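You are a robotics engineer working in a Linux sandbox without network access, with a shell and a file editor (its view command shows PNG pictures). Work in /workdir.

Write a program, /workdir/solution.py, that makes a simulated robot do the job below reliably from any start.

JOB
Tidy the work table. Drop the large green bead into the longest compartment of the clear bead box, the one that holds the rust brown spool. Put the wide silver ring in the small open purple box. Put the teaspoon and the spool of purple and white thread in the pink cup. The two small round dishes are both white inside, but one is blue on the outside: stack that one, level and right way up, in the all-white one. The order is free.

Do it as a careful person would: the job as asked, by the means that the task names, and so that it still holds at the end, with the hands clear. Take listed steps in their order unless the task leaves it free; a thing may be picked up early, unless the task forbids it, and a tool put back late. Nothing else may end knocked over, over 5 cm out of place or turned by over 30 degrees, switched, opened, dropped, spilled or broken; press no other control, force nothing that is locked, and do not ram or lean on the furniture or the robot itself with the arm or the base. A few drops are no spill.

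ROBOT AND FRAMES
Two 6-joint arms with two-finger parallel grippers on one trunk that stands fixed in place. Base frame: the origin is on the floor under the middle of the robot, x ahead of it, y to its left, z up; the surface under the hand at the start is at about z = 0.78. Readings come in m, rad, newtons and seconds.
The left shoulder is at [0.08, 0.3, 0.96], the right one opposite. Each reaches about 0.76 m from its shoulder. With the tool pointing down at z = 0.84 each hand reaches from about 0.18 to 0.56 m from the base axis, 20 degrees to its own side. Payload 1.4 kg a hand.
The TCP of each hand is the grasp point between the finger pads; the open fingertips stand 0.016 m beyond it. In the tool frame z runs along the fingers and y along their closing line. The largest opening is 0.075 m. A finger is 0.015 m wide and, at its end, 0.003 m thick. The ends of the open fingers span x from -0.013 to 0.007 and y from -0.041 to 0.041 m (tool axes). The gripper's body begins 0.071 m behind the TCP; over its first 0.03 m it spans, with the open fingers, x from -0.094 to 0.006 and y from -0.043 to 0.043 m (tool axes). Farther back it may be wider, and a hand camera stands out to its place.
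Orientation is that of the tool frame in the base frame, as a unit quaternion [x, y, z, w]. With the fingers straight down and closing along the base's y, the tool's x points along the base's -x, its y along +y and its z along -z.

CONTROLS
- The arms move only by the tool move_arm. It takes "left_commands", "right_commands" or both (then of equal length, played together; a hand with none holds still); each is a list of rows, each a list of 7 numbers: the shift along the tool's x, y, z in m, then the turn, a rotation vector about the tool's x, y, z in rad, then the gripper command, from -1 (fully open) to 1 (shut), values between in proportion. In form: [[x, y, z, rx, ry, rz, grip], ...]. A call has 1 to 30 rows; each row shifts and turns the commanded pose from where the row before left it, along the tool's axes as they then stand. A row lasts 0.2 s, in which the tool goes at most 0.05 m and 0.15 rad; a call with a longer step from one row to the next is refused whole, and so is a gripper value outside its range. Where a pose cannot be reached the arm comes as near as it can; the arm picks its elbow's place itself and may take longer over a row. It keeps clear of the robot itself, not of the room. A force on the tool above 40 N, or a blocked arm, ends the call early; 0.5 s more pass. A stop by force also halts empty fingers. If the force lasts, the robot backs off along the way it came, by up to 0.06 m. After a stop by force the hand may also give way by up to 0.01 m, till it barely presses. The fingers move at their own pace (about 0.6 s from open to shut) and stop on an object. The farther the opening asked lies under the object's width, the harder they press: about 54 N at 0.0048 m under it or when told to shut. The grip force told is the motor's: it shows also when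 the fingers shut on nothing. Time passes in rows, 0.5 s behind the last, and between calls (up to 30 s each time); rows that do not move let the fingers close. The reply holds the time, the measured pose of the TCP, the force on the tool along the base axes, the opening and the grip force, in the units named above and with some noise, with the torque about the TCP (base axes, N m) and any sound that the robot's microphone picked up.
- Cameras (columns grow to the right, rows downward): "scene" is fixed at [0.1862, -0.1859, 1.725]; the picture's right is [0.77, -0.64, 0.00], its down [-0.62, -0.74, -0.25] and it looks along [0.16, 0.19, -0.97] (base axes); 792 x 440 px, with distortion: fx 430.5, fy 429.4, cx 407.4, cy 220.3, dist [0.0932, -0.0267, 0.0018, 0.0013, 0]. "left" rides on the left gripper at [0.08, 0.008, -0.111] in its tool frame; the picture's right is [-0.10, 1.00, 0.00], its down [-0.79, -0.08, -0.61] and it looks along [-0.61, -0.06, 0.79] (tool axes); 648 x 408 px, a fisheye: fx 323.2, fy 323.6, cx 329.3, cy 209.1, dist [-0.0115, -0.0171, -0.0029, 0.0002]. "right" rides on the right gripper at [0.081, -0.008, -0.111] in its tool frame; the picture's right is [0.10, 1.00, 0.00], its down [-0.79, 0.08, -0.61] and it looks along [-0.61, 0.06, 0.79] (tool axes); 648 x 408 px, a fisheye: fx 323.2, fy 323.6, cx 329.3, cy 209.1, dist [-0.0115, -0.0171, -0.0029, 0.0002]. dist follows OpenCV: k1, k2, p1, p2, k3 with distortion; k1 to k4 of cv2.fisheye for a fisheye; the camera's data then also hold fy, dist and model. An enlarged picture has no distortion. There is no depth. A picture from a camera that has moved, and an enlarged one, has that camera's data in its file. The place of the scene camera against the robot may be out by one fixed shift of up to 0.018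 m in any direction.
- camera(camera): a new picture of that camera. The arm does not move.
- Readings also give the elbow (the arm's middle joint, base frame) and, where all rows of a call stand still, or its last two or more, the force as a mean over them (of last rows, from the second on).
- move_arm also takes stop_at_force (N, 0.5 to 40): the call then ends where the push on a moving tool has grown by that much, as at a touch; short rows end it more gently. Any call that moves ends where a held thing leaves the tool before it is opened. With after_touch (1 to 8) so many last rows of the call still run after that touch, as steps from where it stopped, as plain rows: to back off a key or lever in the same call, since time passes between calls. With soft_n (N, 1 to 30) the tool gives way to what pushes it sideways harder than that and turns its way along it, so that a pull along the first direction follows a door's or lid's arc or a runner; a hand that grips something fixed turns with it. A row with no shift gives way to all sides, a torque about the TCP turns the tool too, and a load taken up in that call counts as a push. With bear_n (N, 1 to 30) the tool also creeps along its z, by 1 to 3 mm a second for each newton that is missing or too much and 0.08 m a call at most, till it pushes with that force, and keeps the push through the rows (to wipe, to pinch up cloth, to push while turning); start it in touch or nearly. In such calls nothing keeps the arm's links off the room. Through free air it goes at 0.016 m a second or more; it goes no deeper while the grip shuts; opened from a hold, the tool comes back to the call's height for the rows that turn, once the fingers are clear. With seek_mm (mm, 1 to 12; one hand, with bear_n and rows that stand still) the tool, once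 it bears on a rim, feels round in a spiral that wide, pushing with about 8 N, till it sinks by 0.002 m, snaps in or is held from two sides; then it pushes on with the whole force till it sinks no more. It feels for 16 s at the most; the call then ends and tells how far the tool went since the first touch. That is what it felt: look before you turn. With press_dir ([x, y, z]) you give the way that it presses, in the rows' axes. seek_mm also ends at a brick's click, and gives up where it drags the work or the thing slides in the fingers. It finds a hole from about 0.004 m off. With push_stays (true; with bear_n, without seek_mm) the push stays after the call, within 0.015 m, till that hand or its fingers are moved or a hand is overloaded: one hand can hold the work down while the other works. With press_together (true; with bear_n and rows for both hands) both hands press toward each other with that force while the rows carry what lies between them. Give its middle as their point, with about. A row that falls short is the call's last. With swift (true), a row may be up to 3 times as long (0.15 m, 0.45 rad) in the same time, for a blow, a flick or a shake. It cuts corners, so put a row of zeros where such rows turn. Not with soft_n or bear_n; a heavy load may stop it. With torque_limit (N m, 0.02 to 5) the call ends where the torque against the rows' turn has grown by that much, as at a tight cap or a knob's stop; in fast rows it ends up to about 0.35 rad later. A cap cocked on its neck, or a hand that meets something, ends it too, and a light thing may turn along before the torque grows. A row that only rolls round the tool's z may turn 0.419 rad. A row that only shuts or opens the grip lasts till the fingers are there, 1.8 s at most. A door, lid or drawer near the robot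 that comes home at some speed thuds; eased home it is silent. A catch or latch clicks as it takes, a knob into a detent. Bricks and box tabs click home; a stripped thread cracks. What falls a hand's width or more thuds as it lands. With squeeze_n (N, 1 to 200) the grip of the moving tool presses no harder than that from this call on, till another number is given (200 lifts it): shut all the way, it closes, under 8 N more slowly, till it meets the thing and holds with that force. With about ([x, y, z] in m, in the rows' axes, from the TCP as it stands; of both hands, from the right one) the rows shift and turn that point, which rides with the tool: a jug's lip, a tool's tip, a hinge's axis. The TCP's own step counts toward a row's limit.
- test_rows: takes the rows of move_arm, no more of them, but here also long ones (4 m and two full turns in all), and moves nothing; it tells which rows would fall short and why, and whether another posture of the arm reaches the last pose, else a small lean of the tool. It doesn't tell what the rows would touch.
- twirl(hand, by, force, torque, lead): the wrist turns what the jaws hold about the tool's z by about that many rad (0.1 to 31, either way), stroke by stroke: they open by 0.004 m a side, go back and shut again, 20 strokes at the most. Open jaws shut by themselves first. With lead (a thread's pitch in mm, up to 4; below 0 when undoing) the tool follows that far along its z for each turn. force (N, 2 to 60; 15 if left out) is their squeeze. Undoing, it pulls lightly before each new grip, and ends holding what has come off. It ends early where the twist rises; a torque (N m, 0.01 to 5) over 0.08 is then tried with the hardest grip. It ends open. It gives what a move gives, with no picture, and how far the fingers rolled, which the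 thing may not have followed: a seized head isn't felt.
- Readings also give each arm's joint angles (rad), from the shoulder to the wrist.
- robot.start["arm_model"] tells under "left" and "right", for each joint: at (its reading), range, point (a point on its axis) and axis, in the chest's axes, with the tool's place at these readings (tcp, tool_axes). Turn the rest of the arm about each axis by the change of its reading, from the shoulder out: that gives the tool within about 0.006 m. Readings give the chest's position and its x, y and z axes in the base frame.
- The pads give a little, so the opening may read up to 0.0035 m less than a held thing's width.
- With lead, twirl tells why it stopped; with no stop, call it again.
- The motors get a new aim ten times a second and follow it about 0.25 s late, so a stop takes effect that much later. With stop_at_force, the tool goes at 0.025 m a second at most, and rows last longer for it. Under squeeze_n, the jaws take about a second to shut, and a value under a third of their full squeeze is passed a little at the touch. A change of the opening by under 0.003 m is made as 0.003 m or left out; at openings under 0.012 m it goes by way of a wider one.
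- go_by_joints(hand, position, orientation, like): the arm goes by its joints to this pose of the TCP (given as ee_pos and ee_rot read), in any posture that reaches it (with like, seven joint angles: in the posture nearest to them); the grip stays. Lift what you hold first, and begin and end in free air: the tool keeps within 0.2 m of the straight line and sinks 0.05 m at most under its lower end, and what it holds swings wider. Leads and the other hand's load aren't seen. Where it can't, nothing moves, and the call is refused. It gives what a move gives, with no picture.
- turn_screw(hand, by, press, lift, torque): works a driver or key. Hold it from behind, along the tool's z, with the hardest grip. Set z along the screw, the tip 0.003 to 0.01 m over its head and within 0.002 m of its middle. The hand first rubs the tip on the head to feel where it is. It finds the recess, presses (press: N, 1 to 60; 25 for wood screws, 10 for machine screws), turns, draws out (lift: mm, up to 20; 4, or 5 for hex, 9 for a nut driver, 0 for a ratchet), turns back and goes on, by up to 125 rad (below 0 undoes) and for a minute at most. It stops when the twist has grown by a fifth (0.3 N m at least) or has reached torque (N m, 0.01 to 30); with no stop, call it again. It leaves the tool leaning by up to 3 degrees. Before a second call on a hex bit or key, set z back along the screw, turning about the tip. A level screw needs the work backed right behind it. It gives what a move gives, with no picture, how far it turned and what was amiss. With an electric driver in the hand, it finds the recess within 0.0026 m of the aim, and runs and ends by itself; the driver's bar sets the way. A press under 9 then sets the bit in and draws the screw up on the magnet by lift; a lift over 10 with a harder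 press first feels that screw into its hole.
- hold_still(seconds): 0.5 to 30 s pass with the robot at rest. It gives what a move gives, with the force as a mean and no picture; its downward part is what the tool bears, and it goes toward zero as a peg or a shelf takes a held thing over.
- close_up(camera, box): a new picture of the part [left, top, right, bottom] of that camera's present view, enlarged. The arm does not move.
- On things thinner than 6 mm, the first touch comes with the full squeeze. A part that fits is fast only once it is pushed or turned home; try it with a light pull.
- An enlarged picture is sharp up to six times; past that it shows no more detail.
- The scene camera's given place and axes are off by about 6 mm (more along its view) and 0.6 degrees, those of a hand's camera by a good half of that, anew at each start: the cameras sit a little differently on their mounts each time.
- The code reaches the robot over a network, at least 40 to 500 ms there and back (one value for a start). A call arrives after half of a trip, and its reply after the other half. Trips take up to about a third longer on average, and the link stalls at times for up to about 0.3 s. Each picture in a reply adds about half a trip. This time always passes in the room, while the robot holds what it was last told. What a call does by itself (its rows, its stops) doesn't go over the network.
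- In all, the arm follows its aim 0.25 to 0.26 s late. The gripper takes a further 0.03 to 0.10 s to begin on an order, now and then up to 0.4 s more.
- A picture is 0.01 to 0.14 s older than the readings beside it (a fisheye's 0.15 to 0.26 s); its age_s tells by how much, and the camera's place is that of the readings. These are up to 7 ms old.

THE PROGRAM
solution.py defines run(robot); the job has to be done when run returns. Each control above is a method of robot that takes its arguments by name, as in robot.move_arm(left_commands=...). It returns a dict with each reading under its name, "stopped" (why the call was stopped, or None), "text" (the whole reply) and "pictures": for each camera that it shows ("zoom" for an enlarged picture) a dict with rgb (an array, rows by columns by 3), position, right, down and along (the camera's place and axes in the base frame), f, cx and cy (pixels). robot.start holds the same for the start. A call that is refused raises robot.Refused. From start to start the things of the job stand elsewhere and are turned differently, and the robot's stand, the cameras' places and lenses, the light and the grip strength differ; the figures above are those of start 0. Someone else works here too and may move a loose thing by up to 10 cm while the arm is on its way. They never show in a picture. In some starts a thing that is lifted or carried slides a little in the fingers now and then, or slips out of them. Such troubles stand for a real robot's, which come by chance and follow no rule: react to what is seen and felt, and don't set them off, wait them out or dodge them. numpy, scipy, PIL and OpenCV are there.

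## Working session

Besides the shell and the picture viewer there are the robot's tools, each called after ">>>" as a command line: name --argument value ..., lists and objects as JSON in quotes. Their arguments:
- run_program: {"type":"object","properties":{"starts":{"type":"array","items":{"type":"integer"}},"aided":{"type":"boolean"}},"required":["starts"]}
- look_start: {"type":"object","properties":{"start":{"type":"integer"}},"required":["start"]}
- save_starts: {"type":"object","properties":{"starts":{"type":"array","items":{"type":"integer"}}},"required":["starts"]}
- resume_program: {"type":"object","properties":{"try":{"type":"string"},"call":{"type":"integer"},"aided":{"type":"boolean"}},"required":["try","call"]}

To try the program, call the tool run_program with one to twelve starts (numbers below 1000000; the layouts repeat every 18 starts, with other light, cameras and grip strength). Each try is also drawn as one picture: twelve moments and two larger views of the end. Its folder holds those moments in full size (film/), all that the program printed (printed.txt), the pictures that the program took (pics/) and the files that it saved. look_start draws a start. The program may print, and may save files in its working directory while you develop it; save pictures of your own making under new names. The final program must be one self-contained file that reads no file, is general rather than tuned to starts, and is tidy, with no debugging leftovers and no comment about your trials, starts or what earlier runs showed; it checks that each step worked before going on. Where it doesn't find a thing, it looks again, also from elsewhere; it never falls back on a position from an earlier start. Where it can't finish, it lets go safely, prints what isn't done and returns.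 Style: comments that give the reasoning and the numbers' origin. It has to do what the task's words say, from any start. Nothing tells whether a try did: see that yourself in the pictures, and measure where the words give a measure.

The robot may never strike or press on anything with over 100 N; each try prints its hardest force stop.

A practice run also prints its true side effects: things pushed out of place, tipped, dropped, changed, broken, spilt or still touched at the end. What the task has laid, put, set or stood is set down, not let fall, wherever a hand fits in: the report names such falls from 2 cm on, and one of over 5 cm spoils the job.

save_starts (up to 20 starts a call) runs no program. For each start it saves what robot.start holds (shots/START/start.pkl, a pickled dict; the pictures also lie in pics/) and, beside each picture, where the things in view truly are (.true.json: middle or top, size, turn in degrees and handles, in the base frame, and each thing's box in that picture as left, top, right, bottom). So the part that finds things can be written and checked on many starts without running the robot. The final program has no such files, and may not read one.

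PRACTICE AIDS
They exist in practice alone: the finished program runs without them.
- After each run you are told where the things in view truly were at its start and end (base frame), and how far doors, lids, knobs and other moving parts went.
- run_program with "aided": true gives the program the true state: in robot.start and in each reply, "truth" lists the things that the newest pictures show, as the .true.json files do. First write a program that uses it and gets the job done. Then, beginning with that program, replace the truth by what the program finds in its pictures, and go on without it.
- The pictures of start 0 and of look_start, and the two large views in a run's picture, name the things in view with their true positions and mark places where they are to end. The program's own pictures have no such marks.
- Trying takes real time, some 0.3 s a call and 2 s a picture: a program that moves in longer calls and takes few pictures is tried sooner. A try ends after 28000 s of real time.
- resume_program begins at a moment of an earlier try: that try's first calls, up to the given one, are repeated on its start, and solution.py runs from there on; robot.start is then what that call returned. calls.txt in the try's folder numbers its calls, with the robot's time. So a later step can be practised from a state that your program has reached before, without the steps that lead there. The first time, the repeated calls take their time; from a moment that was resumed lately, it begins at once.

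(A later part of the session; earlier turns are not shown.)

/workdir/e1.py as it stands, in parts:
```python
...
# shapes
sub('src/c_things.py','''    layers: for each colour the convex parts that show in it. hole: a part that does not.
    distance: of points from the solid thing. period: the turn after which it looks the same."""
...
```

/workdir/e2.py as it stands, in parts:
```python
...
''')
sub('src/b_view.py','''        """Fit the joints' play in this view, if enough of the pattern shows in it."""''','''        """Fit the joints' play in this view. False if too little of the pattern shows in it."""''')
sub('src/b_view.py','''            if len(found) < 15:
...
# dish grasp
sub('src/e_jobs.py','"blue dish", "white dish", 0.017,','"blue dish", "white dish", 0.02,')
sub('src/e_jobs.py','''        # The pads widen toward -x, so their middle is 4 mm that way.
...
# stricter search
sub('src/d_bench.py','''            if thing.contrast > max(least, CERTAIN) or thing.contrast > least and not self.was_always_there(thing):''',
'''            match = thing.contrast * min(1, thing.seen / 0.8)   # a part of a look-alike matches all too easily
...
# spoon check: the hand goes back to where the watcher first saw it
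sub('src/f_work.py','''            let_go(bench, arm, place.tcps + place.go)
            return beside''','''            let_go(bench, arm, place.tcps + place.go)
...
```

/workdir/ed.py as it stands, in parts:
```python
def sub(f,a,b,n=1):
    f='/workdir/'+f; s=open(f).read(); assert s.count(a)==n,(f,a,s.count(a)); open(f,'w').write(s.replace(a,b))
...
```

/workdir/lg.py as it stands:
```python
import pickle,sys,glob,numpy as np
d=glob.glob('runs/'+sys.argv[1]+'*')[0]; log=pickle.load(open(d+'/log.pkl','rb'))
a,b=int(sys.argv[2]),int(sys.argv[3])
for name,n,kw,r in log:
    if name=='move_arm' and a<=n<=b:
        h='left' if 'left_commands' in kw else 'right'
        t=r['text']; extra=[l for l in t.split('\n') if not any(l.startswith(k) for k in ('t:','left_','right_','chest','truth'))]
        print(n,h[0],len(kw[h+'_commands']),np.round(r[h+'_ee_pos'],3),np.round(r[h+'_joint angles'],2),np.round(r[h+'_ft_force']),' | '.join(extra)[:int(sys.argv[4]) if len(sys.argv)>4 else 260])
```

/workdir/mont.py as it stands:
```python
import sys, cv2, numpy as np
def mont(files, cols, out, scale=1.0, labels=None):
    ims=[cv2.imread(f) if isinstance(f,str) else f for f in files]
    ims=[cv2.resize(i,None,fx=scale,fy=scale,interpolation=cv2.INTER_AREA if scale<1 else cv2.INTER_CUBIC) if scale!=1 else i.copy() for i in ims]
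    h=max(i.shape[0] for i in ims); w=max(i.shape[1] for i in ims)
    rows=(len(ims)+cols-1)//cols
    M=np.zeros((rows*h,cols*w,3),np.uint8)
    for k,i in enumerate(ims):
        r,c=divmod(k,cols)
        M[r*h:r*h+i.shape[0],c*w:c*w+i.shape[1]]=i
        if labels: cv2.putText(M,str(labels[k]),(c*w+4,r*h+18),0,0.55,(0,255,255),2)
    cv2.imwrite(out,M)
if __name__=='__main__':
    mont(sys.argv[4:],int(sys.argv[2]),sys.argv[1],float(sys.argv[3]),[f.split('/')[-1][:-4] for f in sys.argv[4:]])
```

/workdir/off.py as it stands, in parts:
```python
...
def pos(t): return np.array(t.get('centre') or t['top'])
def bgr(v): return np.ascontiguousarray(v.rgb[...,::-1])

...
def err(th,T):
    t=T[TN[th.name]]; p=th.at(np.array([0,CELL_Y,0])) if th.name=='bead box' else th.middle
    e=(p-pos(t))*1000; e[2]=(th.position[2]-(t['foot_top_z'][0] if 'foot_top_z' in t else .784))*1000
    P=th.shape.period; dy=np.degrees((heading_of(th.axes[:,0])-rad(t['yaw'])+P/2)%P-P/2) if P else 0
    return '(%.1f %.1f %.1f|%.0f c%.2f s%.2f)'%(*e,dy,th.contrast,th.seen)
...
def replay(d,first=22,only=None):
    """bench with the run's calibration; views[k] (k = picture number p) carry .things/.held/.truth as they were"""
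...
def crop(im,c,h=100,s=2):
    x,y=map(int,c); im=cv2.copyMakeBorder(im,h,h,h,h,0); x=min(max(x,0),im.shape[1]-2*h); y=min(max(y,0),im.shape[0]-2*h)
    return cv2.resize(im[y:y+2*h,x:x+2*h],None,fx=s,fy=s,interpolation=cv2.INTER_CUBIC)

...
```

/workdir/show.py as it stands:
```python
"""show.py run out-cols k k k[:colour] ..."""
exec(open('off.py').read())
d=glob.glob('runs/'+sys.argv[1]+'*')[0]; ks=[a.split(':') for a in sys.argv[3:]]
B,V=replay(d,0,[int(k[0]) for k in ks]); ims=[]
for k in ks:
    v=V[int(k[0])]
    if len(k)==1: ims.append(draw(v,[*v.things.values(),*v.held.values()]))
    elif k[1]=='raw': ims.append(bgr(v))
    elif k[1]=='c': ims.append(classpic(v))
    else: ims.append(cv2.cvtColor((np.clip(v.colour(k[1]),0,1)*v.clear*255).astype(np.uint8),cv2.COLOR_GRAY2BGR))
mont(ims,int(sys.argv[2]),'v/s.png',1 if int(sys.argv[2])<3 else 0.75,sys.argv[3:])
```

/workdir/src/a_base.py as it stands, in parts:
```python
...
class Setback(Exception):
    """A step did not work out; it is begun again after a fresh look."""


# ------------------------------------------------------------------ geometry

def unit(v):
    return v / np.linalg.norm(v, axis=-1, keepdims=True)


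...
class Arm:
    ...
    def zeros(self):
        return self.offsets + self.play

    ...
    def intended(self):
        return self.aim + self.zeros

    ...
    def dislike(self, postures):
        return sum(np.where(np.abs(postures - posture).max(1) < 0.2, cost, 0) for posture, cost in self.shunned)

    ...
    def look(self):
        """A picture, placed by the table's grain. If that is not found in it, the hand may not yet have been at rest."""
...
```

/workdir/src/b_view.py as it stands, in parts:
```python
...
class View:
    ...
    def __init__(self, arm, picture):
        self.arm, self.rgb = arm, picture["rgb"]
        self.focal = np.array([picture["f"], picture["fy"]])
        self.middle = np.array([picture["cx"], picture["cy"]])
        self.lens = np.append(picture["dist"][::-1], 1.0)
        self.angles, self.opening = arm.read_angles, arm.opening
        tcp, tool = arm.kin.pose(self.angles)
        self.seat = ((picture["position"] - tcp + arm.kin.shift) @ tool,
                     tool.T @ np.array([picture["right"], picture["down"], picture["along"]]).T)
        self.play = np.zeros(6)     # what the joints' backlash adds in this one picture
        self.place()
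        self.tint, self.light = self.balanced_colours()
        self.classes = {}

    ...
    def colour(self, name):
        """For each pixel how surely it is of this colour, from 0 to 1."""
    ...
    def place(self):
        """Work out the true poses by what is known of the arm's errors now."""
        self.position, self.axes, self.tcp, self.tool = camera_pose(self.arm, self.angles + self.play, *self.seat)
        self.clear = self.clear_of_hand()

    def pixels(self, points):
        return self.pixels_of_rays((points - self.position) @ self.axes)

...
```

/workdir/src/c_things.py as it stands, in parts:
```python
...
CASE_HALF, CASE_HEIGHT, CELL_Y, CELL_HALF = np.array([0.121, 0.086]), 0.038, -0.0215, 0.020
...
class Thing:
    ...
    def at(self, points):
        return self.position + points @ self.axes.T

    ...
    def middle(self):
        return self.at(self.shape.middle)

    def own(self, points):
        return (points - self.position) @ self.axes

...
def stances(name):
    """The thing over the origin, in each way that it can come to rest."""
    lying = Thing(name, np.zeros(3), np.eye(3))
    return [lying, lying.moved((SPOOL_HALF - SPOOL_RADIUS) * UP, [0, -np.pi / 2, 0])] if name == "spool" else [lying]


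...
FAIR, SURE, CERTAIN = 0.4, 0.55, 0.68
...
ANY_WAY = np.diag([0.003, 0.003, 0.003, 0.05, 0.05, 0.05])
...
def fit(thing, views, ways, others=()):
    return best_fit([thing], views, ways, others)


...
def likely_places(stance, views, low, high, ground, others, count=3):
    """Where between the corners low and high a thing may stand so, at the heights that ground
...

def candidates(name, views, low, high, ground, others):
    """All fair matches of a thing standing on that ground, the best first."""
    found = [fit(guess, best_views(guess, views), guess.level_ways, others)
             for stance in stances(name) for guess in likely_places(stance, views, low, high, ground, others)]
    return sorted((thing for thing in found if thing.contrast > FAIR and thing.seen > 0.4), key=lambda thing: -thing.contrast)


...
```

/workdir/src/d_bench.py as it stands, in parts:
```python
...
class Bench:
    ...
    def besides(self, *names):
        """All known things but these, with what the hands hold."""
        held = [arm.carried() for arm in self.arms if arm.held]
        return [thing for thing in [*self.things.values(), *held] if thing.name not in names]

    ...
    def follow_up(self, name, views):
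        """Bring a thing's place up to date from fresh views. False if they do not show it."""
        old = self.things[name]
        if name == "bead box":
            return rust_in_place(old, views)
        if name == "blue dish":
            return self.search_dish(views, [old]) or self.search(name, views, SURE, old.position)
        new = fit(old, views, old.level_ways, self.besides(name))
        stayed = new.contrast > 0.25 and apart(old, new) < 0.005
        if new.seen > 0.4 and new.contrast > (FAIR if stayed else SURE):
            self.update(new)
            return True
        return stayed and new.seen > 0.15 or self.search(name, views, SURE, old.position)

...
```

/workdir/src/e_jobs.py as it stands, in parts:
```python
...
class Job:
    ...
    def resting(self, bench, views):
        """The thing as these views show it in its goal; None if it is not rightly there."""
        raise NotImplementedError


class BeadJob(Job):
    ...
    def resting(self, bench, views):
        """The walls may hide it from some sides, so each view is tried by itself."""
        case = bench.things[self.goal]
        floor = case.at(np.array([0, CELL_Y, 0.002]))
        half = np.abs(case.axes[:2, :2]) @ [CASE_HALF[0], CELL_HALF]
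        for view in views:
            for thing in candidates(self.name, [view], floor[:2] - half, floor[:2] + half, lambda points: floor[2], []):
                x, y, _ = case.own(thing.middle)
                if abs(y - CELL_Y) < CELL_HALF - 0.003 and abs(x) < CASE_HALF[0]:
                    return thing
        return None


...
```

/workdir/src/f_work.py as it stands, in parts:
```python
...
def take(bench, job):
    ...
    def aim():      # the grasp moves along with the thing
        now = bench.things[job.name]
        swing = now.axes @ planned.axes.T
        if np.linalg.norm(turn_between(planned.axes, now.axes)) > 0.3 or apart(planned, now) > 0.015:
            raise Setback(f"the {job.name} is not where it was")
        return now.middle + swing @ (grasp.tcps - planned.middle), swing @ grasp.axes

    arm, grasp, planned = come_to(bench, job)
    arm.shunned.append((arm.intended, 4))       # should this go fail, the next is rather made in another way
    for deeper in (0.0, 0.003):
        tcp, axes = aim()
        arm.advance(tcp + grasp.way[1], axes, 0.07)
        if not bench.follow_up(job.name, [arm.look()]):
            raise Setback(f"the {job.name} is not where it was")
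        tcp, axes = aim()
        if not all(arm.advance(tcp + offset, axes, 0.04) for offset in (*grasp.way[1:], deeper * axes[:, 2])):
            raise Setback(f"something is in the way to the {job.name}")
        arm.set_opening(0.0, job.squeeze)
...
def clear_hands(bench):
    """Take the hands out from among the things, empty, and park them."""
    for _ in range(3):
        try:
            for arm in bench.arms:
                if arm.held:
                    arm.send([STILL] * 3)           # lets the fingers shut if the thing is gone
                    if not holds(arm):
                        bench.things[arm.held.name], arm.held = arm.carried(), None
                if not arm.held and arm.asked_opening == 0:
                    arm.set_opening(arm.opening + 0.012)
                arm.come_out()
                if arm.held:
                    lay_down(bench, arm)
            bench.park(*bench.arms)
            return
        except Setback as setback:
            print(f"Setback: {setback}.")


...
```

```bash
cd /workdir && python3 show.py 026_start61 2 30:raw 31:raw 32:raw 31:green 92 93 && cat off.py
```

```text
"""offline: load a logged run and rebuild arms/views"""
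import pickle, glob, sys, time, cv2, numpy as np
from mont import mont
def source():
    return ''.join(open(f).read() for f in sorted(glob.glob('/workdir/src/[a-j]_*.py')))
exec(compile(source(),'sol','exec'))
NAMES={'large green ceramic bead':'bead','wide silver ring':'ring','flat bracelet box':'box','long cell of the bead box':'cell','bead spoon':'spoon','weighing cup':'cup','spool of purple and white waxed thread':'spool','dish for finished pieces':'blue','trinket dish':'white'}
class Fake:
    class Refused(Exception): pass
    def __init__(s,st): s.start=st
def truth_of(r):
    t=r.get('truth') or []
    if isinstance(t,dict): t=t.get('things',t)
    return {NAMES.get(k['name'],k['name']):k for k in t}
def load_run(d,limit=None):
    log=pickle.load(open(d+'/log.pkl','rb')); rd=dict(log[0][3]); rb=Fake(log[0][3])
    arms={n:Arm(rb,n,rd) for n in('left','right')}; views=[]; T=truth_of(log[0][3])
    files=sorted((f for f in glob.glob(d+'/pics/*.png') if not f.split('/')[-1].startswith('000') and not f.endswith('scene.png') and not f.endswith('zoom.png')),key=lambda f:int(f.split('/')[-1].split('_')[0]))
    k=0
    for name,n,kw,r in log[1:]:
        if name=='note': continue
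        if name=='camera':
            c=kw['camera']
            if c=='scene': continue
            p=dict(r['pictures'][c]); p['rgb']=cv2.imread(files[k])[...,::-1].copy()
            v=View(arms[c],p); v.file=files[k]; v.n=n; k+=1; T.update(truth_of(r)); v.truth=dict(T); views.append(v)
            if limit and k>=limit: break
        elif name in('move_arm','hold_still'): rd.update(r)
    return log,list(arms.values()),views,T
def pos(t): return np.array(t.get('centre') or t['top'])
def bgr(v): return np.ascontiguousarray(v.rgb[...,::-1])

def calibrated(d):
    import os
    log,arms,views,T=load_run(d,22); f=d+'/cal.pkl'
    if not os.path.exists(f):
        calibrate(arms,views); pickle.dump(([(a.offsets,a.mount,a.kin.shift) for a in arms],[v.play for v in views]),open(f,'wb'))
    A,P=pickle.load(open(f,'rb'))
    for a,x in zip(arms,A): a.offsets,a.mount,a.kin.shift=x
    for v,p in zip(views,P): v.play=p; v.place()
    return log,arms,views,T
PAL=dict(wood=(60,110,140),white=(255,255,255),green=(0,255,0),pink=(190,160,255),mat=(160,0,160),rust=(0,60,255),purple=(200,0,80),thread=(255,200,0),navy=(255,0,0),yellow=(0,255,255),black=(40,40,40))
def classpic(v):
    return (np.clip(sum(v.colour(k)[...,None]*np.float32(c) for k,c in PAL.items()),0,255)*v.clear[...,None]).astype(np.uint8)

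TN={'bead':'bead','ring':'ring','purple box':'box','cup':'cup','spool':'spool','spoon':'spoon','white dish':'white','blue dish':'blue','bead box':'cell'}
def err(th,T):
    t=T[TN[th.name]]; p=th.at(np.array([0,CELL_Y,0])) if th.name=='bead box' else th.middle
    e=(p-pos(t))*1000; e[2]=(th.position[2]-(t['foot_top_z'][0] if 'foot_top_z' in t else .784))*1000
    P=th.shape.period; dy=np.degrees((heading_of(th.axes[:,0])-rad(t['yaw'])+P/2)%P-P/2) if P else 0
    return '(%.1f %.1f %.1f|%.0f c%.2f s%.2f)'%(*e,dy,th.contrast,th.seen)
def draw(v,things,im=None):
    im=bgr(v) if im is None else im
    for th in things:
        for c in th.shape.layers:
            for s_,o in th.outlines(v,c): cv2.polylines(im,[np.round(o*8).astype(np.int32)],True,(0,0,255),1,cv2.LINE_AA,3)
    return im

def bench_of(d):
    log,arms,views,T=calibrated(d); B=Bench(arms[0].robot); B.arms=arms
    for a in arms:
        q=posture(a,*PARKED); a.aim=q-a.zeros; a.readings[a.name+'_joint angles']=np.insert(a.aim,2,0)
    B.take_stock(views)
    return B,views,T
def clutter_pic(B):
    h=(B.clutter<0).sum(2); im=cv2.applyColorMap((h*20).clip(0,255).astype(np.uint8),cv2.COLORMAP_JET); im[h==0]=255
    im=cv2.resize(im,None,fx=6,fy=6,interpolation=cv2.INTER_NEAREST)
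    for th in B.things.values():
        p=(th.at(th.shape.points)[:,:2]-REACH_LOW)/VOXEL*6+3; cv2.polylines(im,[cv2.convexHull(p[:,::-1].astype(np.int32))],True,(0,0,0))
    return im

def replay(d,first=22,only=None):
    """bench with the run's calibration; views[k] (k = picture number p) carry .things/.held/.truth as they were"""
    log=pickle.load(open(d+'/log.pkl','rb')); S=pickle.load(open(d+'/bench.pkl','rb')); B=Bench(Fake(log[0][3])); rd=B.arms[0].readings
    arms={a.name:a for a in B.arms}
    for a,x in zip(B.arms,S['cal']): a.offsets,a.mount,a.kin.shift=x
    B.mat,B.scale=[mkslab(x) for x in S.get('slabs',(None,None))]; B.clutter=S['clutter']; B.things={n:Thing(n,*v) for n,v in S['things'].items()}
    files=sorted((f for f in glob.glob(d+'/pics/*.png') if not f.split('/')[-1].startswith('000') and not f.endswith('scene.png') and not f.endswith('zoom.png')),key=lambda f:int(f.split('/')[-1].split('_')[0]))
    k=0; views={}; T=truth_of(log[0][3]); st=None
    for name,n,kw,r in log[1:]:
        if name=='note':
            if r[0]=='state': st=r[1]
            if r[0]=='play' and k in views:
                v=views[k]; v.play=r[1]; v.place(); v.arm.play=r[1]; v.held={x[0]:Thing(*x).out_of(*arms[a].pose) for a,x in st['held'].items()}
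            if r[0]=='play': arms[c].play=r[1]
        elif name=='camera':
            c=kw['camera']; T.update(truth_of(r)); k+=1
            if (k>first and (only is None or k in only)) or arms[c].wood is None:
                p=dict(r['pictures'][c]); p['rgb']=cv2.imread(files[k-1])[...,::-1].copy()
                v=View(arms[c],p); v.file=files[k-1]; v.n=n; v.k=k; v.truth=dict(T)
                v.things={n:Thing(n,*x) for n,x in st['things'].items()}
                v.held={x[0]:Thing(*x).out_of(*arms[a].pose) for a,x in st['held'].items()}
                v.held_own={x[0]:(arms[a],arms[a].pose,Thing(*x)) for a,x in st['held'].items()}
                v.readings=dict(rd)
                if k>first: views[k]=v
        elif name in('move_arm','hold_still'): rd.update(r)
    return B,views
def crop(im,c,h=100,s=2):
    x,y=map(int,c); im=cv2.copyMakeBorder(im,h,h,h,h,0); x=min(max(x,0),im.shape[1]-2*h); y=min(max(y,0),im.shape[0]-2*h)
    return cv2.resize(im[y:y+2*h,x:x+2*h],None,fx=s,fy=s,interpolation=cv2.INTER_CUBIC)

def mkslab(x):
    if x is None: return None
    s=Slab.__new__(Slab); s.__dict__.update(x); return s

def parked_bench(d):
    B,V=replay(d,0,[])
    for a in B.arms:
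        a.play=np.zeros(6); q=posture(a,*PARKED); a.aim=a.command=q-a.zeros; a.readings[a.name+'_joint angles']=np.insert(a.aim,2,0)
    B.first_things=list(B.things.values())
    return B
```

View /workdir/v/s.png

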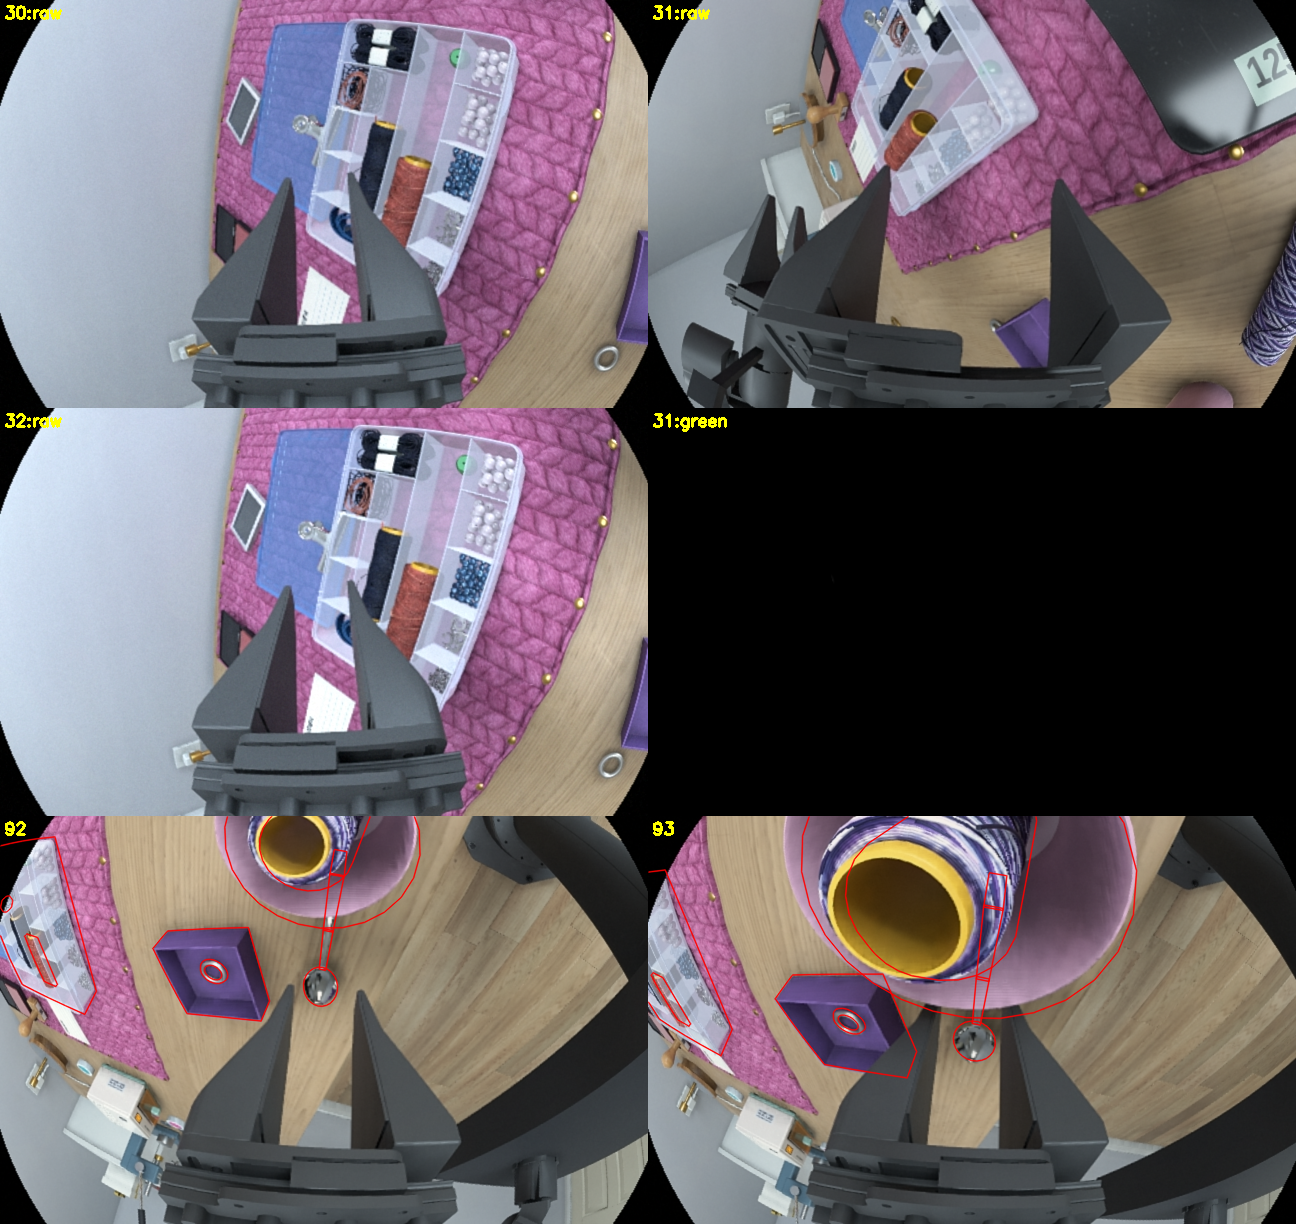

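```bash
cd /workdir && sed -n '/^493 p115/,/^525 p123/p' runs/026_start61/trace.txt | cut -c1-150; cat > t35.py <<'EOF'
exec(open('off.py').read())
d=glob.glob('runs/026_start61')[0]
B,V=replay(d,0,[30,31,32,46,47,48,107,108,109,92,93,116,117,118])
case=V[32].things['bead box']
ims=[]
for k in (30,31,32,46,47,48,107,108,109):
    v=V[k]; t=pos(v.truth['bead']); t=np.array([0.751,0.101,0.793]); px=v.pixels(t); x,y=px.astype(int)
    floor = case.at(np.array([0, CELL_Y, 0.002]))
    half = np.abs(case.axes[:2, :2]) @ [CASE_HALF[0], CELL_HALF]
    st=stances('bead')[0]
    g=likely_places(st,[v],floor[:2]-half,floor[:2]+half,lambda p: floor[2],[])
    f=[fit(a,[v],a.level_ways) for a in g]
    print(k,px.round(),'elev %.0f'%np.degrees(np.arcsin(unit(v.position-t)[2])),'dist %.2f'%np.linalg.norm(v.position-t),[ (case.own(a.middle).round(3),round(a.contrast,2),round(a.seen,2)) for a in f], 'tint',v.tint[y-3:y+4:3,x-3:x+4:3].reshape(-1,2).round(2).tolist())
    ims+= [crop(bgr(v),px,30,4),crop(cv2.cvtColor((v.colour('green')*255).astype(np.uint8),cv2.COLOR_GRAY2BGR),px,30,4)]
mont(ims,6,'v/s.png',1,None)
EOF
python3 t35.py
```

```text
493 p115 848.4 GRASP spoon -22 right [0.408 0.108 0.798] h62 t17 camz+87 cpu0
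494 p115 849.4   opening r (0.028,) 0.0278 0.1 [ 0.2509 -0.513   0.9848]
497 p116 855.0   look r (-0.8 -2.5 -2.9)
497 p116 855.0 follow_up True spoon [0.407 0.135 0.787] c0.74 s0.71 err(-2.5 -0.5 0.2) -1
499 p116 859.3   adv r (0.5 0.9 0.7) lead (2.3 2.9 0.3) z0.8334 F [-1. -3.  0.]
502 p118 861.5   look r (0.0 0.0 0.0)
502 p118 861.5 follow_up True spoon [0.401 0.147 0.787] c0.73 s0.46 err(-8.3 11.1 0.2) -8
502 p118 861.5 SETBACK in take the spoon is not where it was
505 p118 870.2 find_again spoon
508 p119 873.7   look l (1.2 1.4 0.0)
511 p120 877.4   look l (-1.8 0.4 -1.0)
511 p120 877.4 found True spoon [0.406 0.137 0.787] c0.64 s1.00 err(-2.6 1.0 0.2) 0
513 p120 882.4 GRASP spoon -26 right [0.408 0.108 0.798] h62 t17 camz+87 cpu0
514 p120 883.5   opening r (0.028,) 0.0278 0.1 [ 0.2515 -0.5153  0.9858]
517 p121 889.1   look r (-1.1 -2.3 -2.9)
517 p121 889.1 follow_up True spoon [0.406 0.136 0.787] c0.75 s0.70 err(-2.6 -0.2 0.2) -1
519 p121 893.4   adv r (-0.4 0.8 0.0) lead (3.0 2.9 7.3) z0.8341 F [-0. -1. -0.]
522 p123 895.8   look r (0.0 0.0 0.0)
522 p123 895.8 follow_up True spoon [0.401 0.147 0.787] c0.74 s0.45 err(-7.6 10.8 0.2) -8
522 p123 895.8 SETBACK in take the spoon is not where it was
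525 p123 904.3 find_again spoon
30 [457.  59.] elev 64 dist 0.30 [(array([ 0.101, -0.025,  0.009]), np.float64(0.38), np.float64(1.0)), (array([ 0.101, -0.024,  0.009]), np.float64(0.37), np.float64(1.0)), (array([ 0.101, -0.024,  0.009]), np.float64(0.37), np.float64(1.0))] tint [[-0.6299999952316284, -0.15000000596046448], [-0.5699999928474426, -0.07999999821186066], [-0.25, 0.12999999523162842], [-0.6299999952316284, -0.15000000596046448], [-0.4699999988079071, -0.019999999552965164], [-0.23999999463558197, 0.15000000596046448], [-0.6000000238418579, -0.14000000059604645], [-0.38999998569488525, 0.029999999329447746], [-0.2199999988079071, 0.17000000178813934]]
31 [341.  68.] elev 43 dist 0.26 [] tint [[-0.23999999463558197, 0.2199999988079071], [-0.23999999463558197, 0.2199999988079071], [-0.23000000417232513, 0.23000000417232513], [-0.25, 0.20999999344348907], [-0.25999999046325684, 0.20999999344348907], [-0.23999999463558197, 0.2199999988079071], [-0.23000000417232513, 0.23999999463558197], [-0.25, 0.20999999344348907], [-0.2199999988079071, 0.20999999344348907]]
32 [464.  57.] elev 64 dist 0.30 [(array([ 0.101, -0.026,  0.009]), np.float64(0.38), np.float64(1.0)), (array([ 0.101, -0.025,  0.009]), np.float64(0.38), np.float64(1.0)), (array([ 0.101, -0.025,  0.009]), np.float64(0.39), np.float64(1.0))] tint [[-0.6200000047683716, -0.14000000059604645], [-0.6299999952316284, -0.12999999523162842], [-0.30000001192092896, 0.10000000149011612], [-0.6299999952316284, -0.14000000059604645], [-0.6000000238418579, -0.10000000149011612], [-0.25, 0.14000000059604645], [-0.6000000238418579, -0.14000000059604645], [-0.5099999904632568, -0.05000000074505806], [-0.23999999463558197, 0.15000000596046448]]
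46 [457.  60.] elev 65 dist 0.30 [(array([ 0.101, -0.026,  0.009]), np.float64(0.4), np.float64(1.0)), (array([ 0.101, -0.025,  0.009]), np.float64(0.4), np.float64(1.0)), (array([ 0.101, -0.025,  0.009]), np.float64(0.39), np.float64(1.0))] tint [[-0.6200000047683716, -0.14000000059604645], [-0.6399999856948853, -0.14000000059604645], [-0.3199999928474426, 0.09000000357627869], [-0.6299999952316284, -0.14000000059604645], [-0.6200000047683716, -0.11999999731779099], [-0.25999999046325684, 0.11999999731779099], [-0.6000000238418579, -0.14000000059604645], [-0.5299999713897705, -0.07000000029802322], [-0.25, 0.14000000059604645]]
47 [343.  74.] elev 43 dist 0.26 [] tint [[-0.25999999046325684, 0.20999999344348907], [-0.25, 0.2199999988079071], [-0.23999999463558197, 0.23000000417232513], [-0.25999999046325684, 0.20999999344348907], [-0.25999999046325684, 0.20999999344348907], [-0.23000000417232513, 0.2199999988079071], [-0.23999999463558197, 0.23000000417232513], [-0.25, 0.20999999344348907], [-0.2199999988079071, 0.20999999344348907]]
48 [459.  58.] elev 64 dist 0.30 [(array([ 0.101, -0.025,  0.009]), np.float64(0.38), np.float64(1.0)), (array([ 0.101, -0.025,  0.009]), np.float64(0.38), np.float64(1.0)), (array([ 0.101, -0.025,  0.009]), np.float64(0.38), np.float64(1.0))] tint [[-0.6299999952316284, -0.14000000059604645], [-0.5400000214576721, -0.07000000029802322], [-0.25, 0.14000000059604645], [-0.6299999952316284, -0.15000000596046448], [-0.44999998807907104, -0.009999999776482582], [-0.23000000417232513, 0.15000000596046448], [-0.6000000238418579, -0.12999999523162842], [-0.3799999952316284, 0.029999999329447746], [-0.2199999988079071, 0.17000000178813934]]
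107 [448.  53.] elev 63 dist 0.29 [(array([ 0.101, -0.025,  0.009]), np.float64(0.33), np.float64(1.0)), (array([ 0.101, -0.024,  0.009]), np.float64(0.34), np.float64(1.0)), (array([ 0.101, -0.024,  0.009]), np.float64(0.33), np.float64(1.0))] tint [[-0.6399999856948853, -0.15000000596046448], [-0.5099999904632568, -0.029999999329447746], [-0.23000000417232513, 0.15000000596046448], [-0.6299999952316284, -0.14000000059604645], [-0.4000000059604645, 0.029999999329447746], [-0.23000000417232513, 0.17000000178813934], [-0.5799999833106995, -0.11999999731779099], [-0.3400000035762787, 0.07000000029802322], [-0.23000000417232513, 0.1599999964237213]]
108 [340.  72.] elev 42 dist 0.26 [] tint [[-0.23999999463558197, 0.20999999344348907], [-0.23999999463558197, 0.20999999344348907], [-0.23000000417232513, 0.2199999988079071], [-0.23000000417232513, 0.20000000298023224], [-0.25, 0.20000000298023224], [-0.2199999988079071, 0.20000000298023224], [-0.20000000298023224, 0.20999999344348907], [-0.23999999463558197, 0.20000000298023224], [-0.18000000715255737, 0.1899999976158142]]
109 [462.  55.] elev 64 dist 0.30 [(array([ 0.101, -0.026,  0.009]), np.float64(0.4), np.float64(1.0)), (array([ 0.101, -0.025,  0.009]), np.float64(0.4), np.float64(1.0)), (array([ 0.101, -0.025,  0.009]), np.float64(0.4), np.float64(1.0))] tint [[-0.6399999856948853, -0.14000000059604645], [-0.6200000047683716, -0.11999999731779099], [-0.28999999165534973, 0.10999999940395355], [-0.6299999952316284, -0.14000000059604645], [-0.5699999928474426, -0.07000000029802322], [-0.25999999046325684, 0.15000000596046448], [-0.6100000143051147, -0.12999999523162842], [-0.47999998927116394, -0.009999999776482582], [-0.23000000417232513, 0.17000000178813934]]
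```

```bash
cd /workdir && sed -n '310,316p;339,344p' runs/026_start61/calls.txt | cut -c1-260; cp solution.py /tmp/sol_dev.py; cat > solution.py <<'EOF'
import numpy as np
from scipy.spatial.transform import Rotation
def run(robot):
    r = robot.start
    print(r['left_opening'], r['left_grip_force'], r['left_ee_pos'])
    for k in range(12):
        R = Rotation.from_quat(r['left_ee_rot']).as_matrix()
        d = np.array([0, 0, 0.007]) @ R
        r = robot.move_arm(left_commands=[[*d, 0, 0, 0, 1], [0, 0, 0, 0, 0, 0, 1]])
        c = robot.camera(camera='left')
        t = c.get('truth'); t = t['things'] if isinstance(t, dict) else t
        s = [x for x in t if x['name'] == 'bead spoon']
        print(k, r['stopped'], r['left_opening'], r['left_grip_force'], r['left_ee_pos'][2], s and {a: s[0].get(a) for a in ('centre', 'tilt', 'yaw')})
        if r['stopped']: break
EOF
```

```text
310 546.0 s move_arm
311 547.1 s move_arm
312 548.2 s move_arm
313 550.4 s move_arm
314 552.8 s move_arm
315 554.2 s move_arm
316 555.1 s move_arm
339 590.4 s move_arm
340 591.5 s move_arm
341 593.6 s move_arm
342 595.9 s move_arm
343 597.2 s move_arm
344 598.4 s move_arm
```

>>> resume_program --try "026_start61" --call 313 --aided true

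```text
start 61: the program ran to its end; ended at 559 s after 12 calls; force stops 0; side effects: none; picture: runs/027_start61/film.png
truly, at the start (base frame, m): large green ceramic bead middle [0.592, 0.144, 0.787], turned 160.0 degrees; long cell of the bead box top [0.76, 0.2, 0.786], turned -90.0 degrees; wide silver ring middle [0.515, 0.29, 0.783], turned 28.0 degrees; flat bracelet box middle [0.5, 0.206, 0.793], turned 108.0 degrees; bead spoon middle [0.364, 0.226, 0.787], turned 94.0 degrees; weighing cup middle [0.423, 0.039, 0.818], turned 104.0 degrees; spool of purple and white waxed thread middle [0.537, -0.048, 0.799], turned -37.0 degrees; dish for finished pieces middle [0.758, -0.085, 0.814], turned -90.0 degrees; trinket dish middle [0.497, -0.232, 0.792], turned 66.0 degrees; start key of the ultrasonic cleaner middle [0.683, -0.29, 0.831], slid to -0.0 (shut 0.0, open 0.002); lid middle [0.665, -0.44, 0.874], turned -90.0 degrees; jar of wooden beads middle [0.665, -0.44, 0.829], turned -90.0 degrees; bead scale tare button middle [0.654, -0.14, 0.803], slid to -0.0 (shut 0.0, open 0.002); silver flower link middle [0.708, 0.285, 0.787], turned -48.0 degrees; silver flower link middle [0.709, 0.299, 0.789], turned -114.0 degrees; silver flower link middle [0.719, 0.295, 0.788], turned -70.0 degrees
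truly, at the end (base frame, m): large green ceramic bead middle [0.751, 0.101, 0.793], turned 144.0 degrees; long cell of the bead box top [0.76, 0.2, 0.786], turned -90.0 degrees; wide silver ring middle [0.503, 0.209, 0.786], turned 148.0 degrees; flat bracelet box middle [0.5, 0.206, 0.793], turned 108.0 degrees; bead spoon middle [0.363, 0.222, 0.787], turned 95.0 degrees; weighing cup middle [0.423, 0.039, 0.818], turned 103.0 degrees; spool of purple and white waxed thread middle [0.426, 0.037, 0.829], turned 137.0 degrees; dish for finished pieces middle [0.497, -0.233, 0.803], turned -95.0 degrees; trinket dish middle [0.497, -0.232, 0.792], turned 66.0 degrees; pink thread end middle [0.651, 0.263, 0.784]; peacock blue pearl middle [0.704, 0.204, 0.788], turned 84.0 degrees; peacock blue pearl middle [0.704, 0.198, 0.789], turned 163.0 degrees; peacock blue pearl middle [0.704, 0.192, 0.788], turned 159.0 degrees; peacock blue pearl middle [0.704, 0.186, 0.788], turned 72.0 degrees; peacock blue pearl middle [0.704, 0.179, 0.788], turned 111.0 degrees; pale pink glass bead middle [0.705, 0.163, 0.791], turned 128.0 degrees
truly, parts that move: start key of the ultrasonic cleaner slides from 0 (shut) to 2 (open) mm: -0 at the start, -0 to -0 on the way, -0 at the end; bead scale tare button slides from 0 (shut) to 2 (open) mm: -0 at the start, -0 to -0 on the way, -0 at the end; lid of the ultrasonic cleaner turns from 0 (shut) to 102 (open) degrees: -0 at the start, -0 to -0 on the way, -0 at the end
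0.0065 25.0 [0.365, 0.2036, 0.7951]
0 None 0.0065 25.1 0.7958 {'centre': [0.364, 0.226, 0.787], 'tilt': 0, 'yaw': 94.0}
1 None 0.0065 25.2 0.7965 {'centre': [0.363, 0.227, 0.787], 'tilt': 0, 'yaw': 94.0}
2 None 0.0065 24.5 0.8011 {'centre': [0.36, 0.228, 0.792], 'tilt': 1, 'yaw': 94.0}
3 None 0.0065 24.4 0.8084 {'centre': [0.361, 0.228, 0.799], 'tilt': 1, 'yaw': 94.0}
4 None 0.0065 24.8 0.8148 {'centre': [0.36, 0.228, 0.806], 'tilt': 1, 'yaw': 94.0}
5 stopped in row 2 (left hand): the held thing left the tool; the commanded pose is now the measured one 0.0 38.9 0.8223 {'centre': [0.363, 0.222, 0.787], 'tilt': 18, 'yaw': 95.0}
```

```bash
cd /workdir && cat ed.py && python3 - <<'EOF'
from ed import *
sub('src/b_view.py','''        self.play = np.zeros(6)     # what the joints' backlash adds in this one picture
''','''        # What bending and backlash add in this picture: till the grain tells, as much as earlier on the same way in.
        self.play = arm.play if arm.way_back else np.zeros(6)
''')
sub('src/d_bench.py','''        new = fit(old, views, old.level_ways, self.besides(name))
        stayed''','''        new = fit(old, views, old.level_ways, self.besides(name))
        if new.seen < 0.7:          # a part of it, such as the spoon's bowl, does not tell how it is turned
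            new = fit(old, views, ANY_WAY[:2], self.besides(name))
        stayed''')
sub('src/c_things.py','''def candidates(name, views, low, high, ground, others):
    """All fair matches of a thing standing on that ground, the best first."""''','''def candidates(name, views, low, high, ground, others, least=FAIR):
    """All matches of a thing standing on that ground that have the least contrast given, the best first."""''')
sub('src/c_things.py','''if thing.contrast > FAIR and thing.seen > 0.4), key''','''if thing.contrast > least and thing.seen > 0.4), key''')
sub('src/e_jobs.py','''        """The walls may hide it from some sides, so each view is tried by itself."""''','''        """The frosted walls hide it from some sides, so each view is tried by itself. From the steepest view in reach
        only a fifth of it shows if it lies against the near wall, but nothing else in there is green."""''')
sub('src/e_jobs.py','''lambda points: floor[2], []):
                x, y, _ = case''','''lambda points: floor[2], [], 0.12):
                x, y, _ = case''')
sub('src/f_work.py','''    arm.shunned.append((arm.intended, 4))       # should this go fail, the next is rather made in another way
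''','''    # Should this go fail, the next is rather made in another way; the more so, the oftener it has.
    arm.shunned.append((arm.intended, 4 + arm.dislike(arm.intended[None])))
''')
EOF
grep -n "dislike" src/*.py; sed -n '/^ *[0-9]* p[0-9]* *[0-9.]* GRASP spoon/,$p' runs/026_start62/trace.txt | head -40 | cut -c1-160
```

```text
def sub(f,a,b,n=1):
    f='/workdir/'+f; s=open(f).read(); assert s.count(a)==n,(f,a,s.count(a)); open(f,'w').write(s.replace(a,b))
def between(f,a,b,new):
    f='/workdir/'+f; s=open(f).read(); i=s.index(a); j=s.index(b,i) if b else len(s); open(f,'w').write(s[:i]+new+s[j:])
src/a_base.py:240:    def dislike(self, postures):
src/d_bench.py:298:        score -= 0.5 * np.nan_to_num(np.abs(postures - arm.intended)).max(1) + arm.dislike(postures)
src/e_jobs.py:340:    plain = np.where(slack > 0.04, 25 * np.minimum(slack, 0.22) - options.cost - arm.dislike(course[0]), -np.inf)
src/f_work.py:47:    arm.shunned.append((arm.intended, 4 + arm.dislike(arm.intended[None])))
203 p54 407.1 GRASP spoon -16 left [0.483 0.006 0.798] h-20 t14 camz+94 cpu0
204 p54 408.8   opening l (0.028,) 0.0278 0.0 [0.2489 0.5192 0.9787]
207 p55 413.6   look l (0.4 1.6 -1.4)
207 p55 413.6 follow_up True spoon [ 0.455 -0.009  0.787] c0.77 s0.41 err(1.1 -0.8 0.2) 1
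210 p55 420.0   adv l (-1.6 1.0 -0.3) lead (2.8 -3.2 3.4) z0.8342 F [-0.  2. -1.]
211 p56 420.0   look l (0.3 1.6 -2.0)
211 p56 420.0 follow_up True spoon [ 0.454 -0.009  0.787] c0.72 s0.44 err(0.2 -1.0 0.2) 0
212 p56 422.7   adv l (0.9 -1.3 0.2) lead (-1.6 -0.6 2.9) z0.8338 F [-1. -1. -0.]
213 p56 425.0   adv l (-1.7 0.2 -0.6) lead (-2.1 -0.3 -7.3) z0.8086 F [-0. -0.  1.]
216 p56 429.1   adv l (-1.3 -0.0 -1.8) lead (-4.3 1.0 -6.1) z0.7998 F [ 4. -2.  3.]
217 p56 431.1   opening l (0.0, 25) 0.0 0.1 [0.4855 0.0038 0.8059]
218 p56 432.4   opening l (0.028,) 0.028 0.1 [0.4842 0.0054 0.8002]
224 p56 444.4   adv l (-0.5 -0.1 0.1) lead (-3.5 0.9 0.2) z0.8338 F [-3.  2.  0.]
225 p57 444.4   look l (0.3 1.6 -1.6)
225 p57 444.4 follow_up True spoon [ 0.457 -0.02   0.787] c0.72 s0.45 err(0.1 -0.5 0.2) -0
225 p57 444.4 SETBACK in take the spoon is not where it was
228 p57 453.1 find_again spoon
231 p58 459.4   look r (-0.9 -0.3 -0.5)
234 p59 464.4   look r (0.1 -2.2 -1.4)
234 p59 464.4 found True spoon [ 0.458 -0.02   0.787] c0.77 s1.00 err(1.4 -0.2 0.2) -1
236 p59 471.1 GRASP spoon -19 left [ 0.488 -0.01   0.798] h-29 t14 camz+94 cpu0
237 p59 472.8   opening l (0.028,) 0.028 0.1 [0.2488 0.5225 0.9824]
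240 p60 477.8   look l (0.8 1.1 -1.7)
240 p60 477.8 follow_up True spoon [ 0.457 -0.02   0.787] c0.77 s0.48 err(0.4 -0.4 0.2) -1
242 p60 482.8   adv l (-0.5 -0.3 0.9) lead (-0.5 -2.7 6.6) z0.8331 F [ 8. -4.  0.]
243 p61 482.8   look l (0.8 2.0 -2.5)
243 p61 482.8 follow_up True spoon [ 0.457 -0.021  0.787] c0.68 s0.47 err(0.2 -0.5 0.2) -1
245 p61 486.6   adv l (-0.8 -1.1 0.9) lead (-2.8 0.3 -9.0) z0.8331 F [-6.  4. -0.]
247 p61 490.0   adv l (0.3 -0.9 0.4) lead (0.8 -2.6 6.0) z0.8075 F [1. 0. 0.]
250 p61 494.7   adv l (-1.1 -0.9 -1.5) lead (0.7 -2.3 -4.7) z0.7995 F [-2.  2.  2.]
251 p61 497.0   opening l (0.0, 25) 0.007 47.5 [ 0.4896 -0.0121  0.7985]
252 p61 499.8 SETBACK in take the left arm was stopped: stopped in row 7 (left hand): the held thing left the tool; the commanded pose is now the measured one
254 p61 502.5   opening l (0.012,) 0.012 0.0 [ 0.4898 -0.0102  0.85  ]
257 p61 508.8 find_again spoon
260 p62 515.2   look r (-0.8 -0.6 -0.6)
263 p63 519.5   look r (-0.4 -2.2 -1.2)
263 p63 519.5 found True spoon [ 0.462 -0.023  0.787] c0.78 s1.00 err(1.6 -0.0 0.2) 0
265 p63 526.4 GRASP spoon -23 right [ 0.477 -0.021  0.798] h60 t14 camz+94 cpu0
266 p63 528.0   opening r (0.028,) 0.0278 0.0 [ 0.2465 -0.5251  0.9777]
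269 p64 532.6   look r (-0.1 -0.3 -0.5)
```

```bash
cd /workdir && python3 show.py 026_start62 2 55 56 57 61; python3 lg.py 026_start62 212 219 | cut -c1-330
```

```text
212 l 2 [0.481 0.006 0.836] [0.55 0.93 0.   1.04 0.92 1.6  0.92] [-1. -1. -0.] left joints allow a turn about the tool's z of: [2.967, -1.047]
213 l 7 [0.483 0.004 0.81 ] [0.55 0.96 0.   1.09 0.84 1.6  0.91] [-0. -0.  1.] left joints allow a turn about the tool's z of: [2.967, -1.047]
214 l 3 [0.483 0.005 0.801] [0.55 0.97 0.   1.11 0.81 1.6  0.91] [-0. -0.  3.] left joints allow a turn about the tool's z of: [2.967, -1.047]
215 l 2 [0.483 0.005 0.801] [0.55 0.97 0.   1.11 0.81 1.6  0.91] [-2.  0.  3.] left joints allow a turn about the tool's z of: [2.967, -1.047]
216 l 2 [0.482 0.004 0.801] [0.55 0.97 0.   1.11 0.81 1.6  0.91] [ 4. -2.  3.] left joints allow a turn about the tool's z of: [2.967, -1.047]
217 l 1 [0.485 0.003 0.808] [0.55 0.96 0.   1.11 0.8  1.6  0.92] [-2.  1.  2.] left joints allow a turn about the tool's z of: [2.967, -1.047]
218 l 1 [0.483 0.005 0.802] [0.55 0.97 0.   1.12 0.8  1.6  0.92] [-0.  0.  1.] left joints allow a turn about the tool's z of: [2.967, -1.047]
219 l 3 [0.478 0.007 0.805] [0.55 0.96 0.   1.11 0.84 1.6  0.91] [-1. -0. -2.] left joints allow a turn about the tool's z of: [2.967, -1.047]
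```

View /workdir/v/s.png

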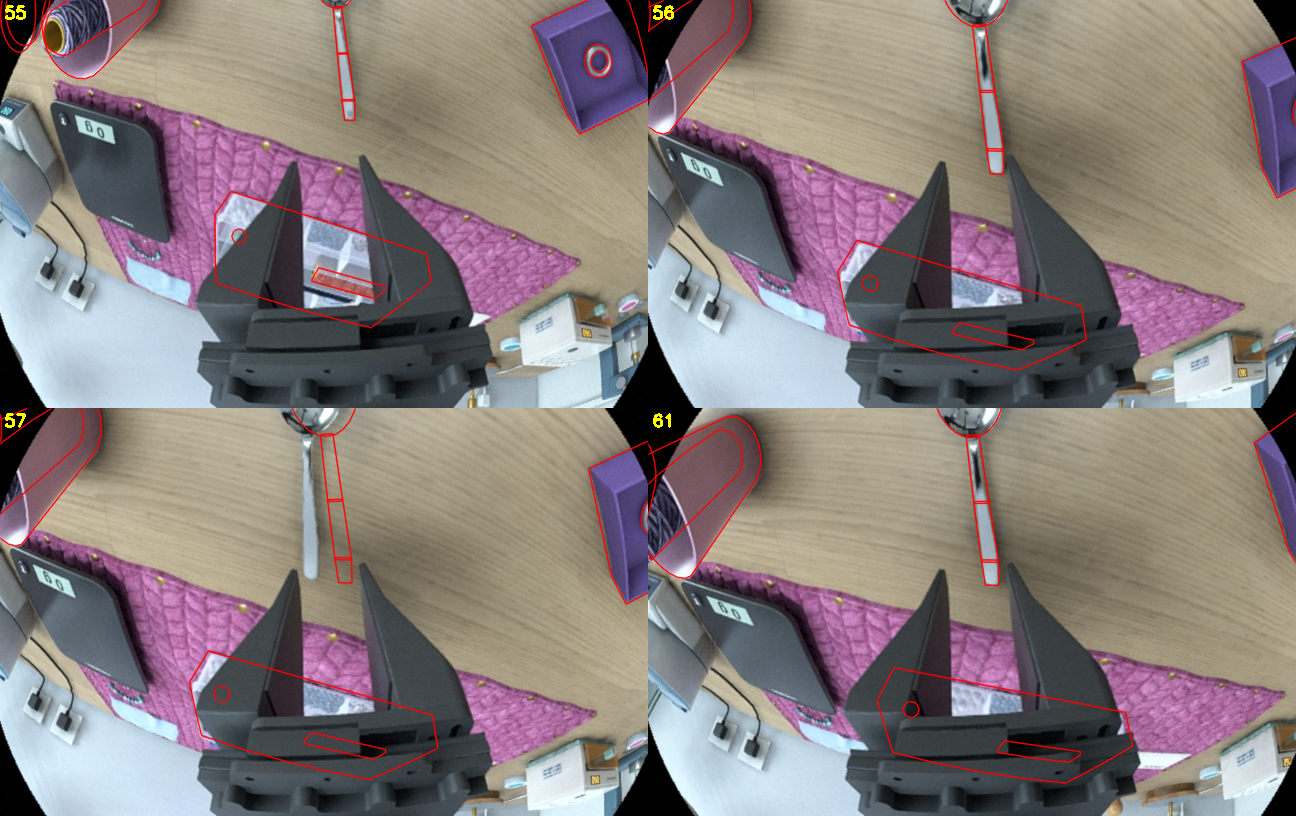

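```bash
cd /workdir && python3 - <<'EOF'
from ed import *
sub('src/a_base.py','np.abs(postures - posture).max(1) < 0.2','np.abs(postures - posture).max(-1) < 0.2')
sub('src/f_work.py','arm.dislike(arm.intended[None])','arm.dislike(arm.intended)')
sub('src/a_base.py','''    """A step did not work out; it is begun again after a fresh look."""

''','''    """A step did not work out; it is begun again after a fresh look."""


MISHAPS = (Setback, ValueError, cv2.error)      # the last two: a fit that breaks down on an odd picture

''')
sub('src/f_work.py','except Setback as setback:','except MISHAPS as setback:',3)
EOF
sed -n 28,40p src/a_base.py; ./build.sh dev/full.py; python3 - <<'EOF'
import os; os.chdir('/workdir')
exec(open('off.py').read())
B,V=replay('runs/026_start61',0,[30,31,32,107,92,93,116,118])
for ks in ([30,31],[107]):
    B.things=dict(V[ks[0]].things); t=BeadJob().resting(B,[V[k] for k in ks]); print(ks, t and (t.middle.round(3),t.contrast))
for a,b in ((92,93),(116,118)):
    B.things=dict(V[a].things)
    if b==118: V[b].play=V[a].play; V[b].place()
    for k in (a,b): print(k,B.follow_up('spoon',[V[k]]),err(B.things['spoon'],V[k].truth))
EOF
```

```text
TIP = 0.016                         # the fingertips stand this far beyond the TCP
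rad = np.radians


class Setback(Exception):
    """A step did not work out; it is begun again after a fresh look."""


MISHAPS = (Setback, ValueError, cv2.error)      # the last two: a fit that breaks down on an odd picture


# ------------------------------------------------------------------ geometry

2191 solution.py
[30, 31] (array([0.754, 0.099, 0.793]), np.float64(0.37875607761603486))
[107] (array([0.756, 0.099, 0.793]), np.float64(0.33622495862391166))
92 True (-2.5 -1.1 0.0|0 c0.74 s0.69)
93 True (-4.2 2.4 0.0|0 c0.59 s0.54)
116 True (-2.5 -0.5 0.0|-1 c0.74 s0.71)
118 True (-4.7 2.4 0.0|-1 c0.62 s0.54)
```

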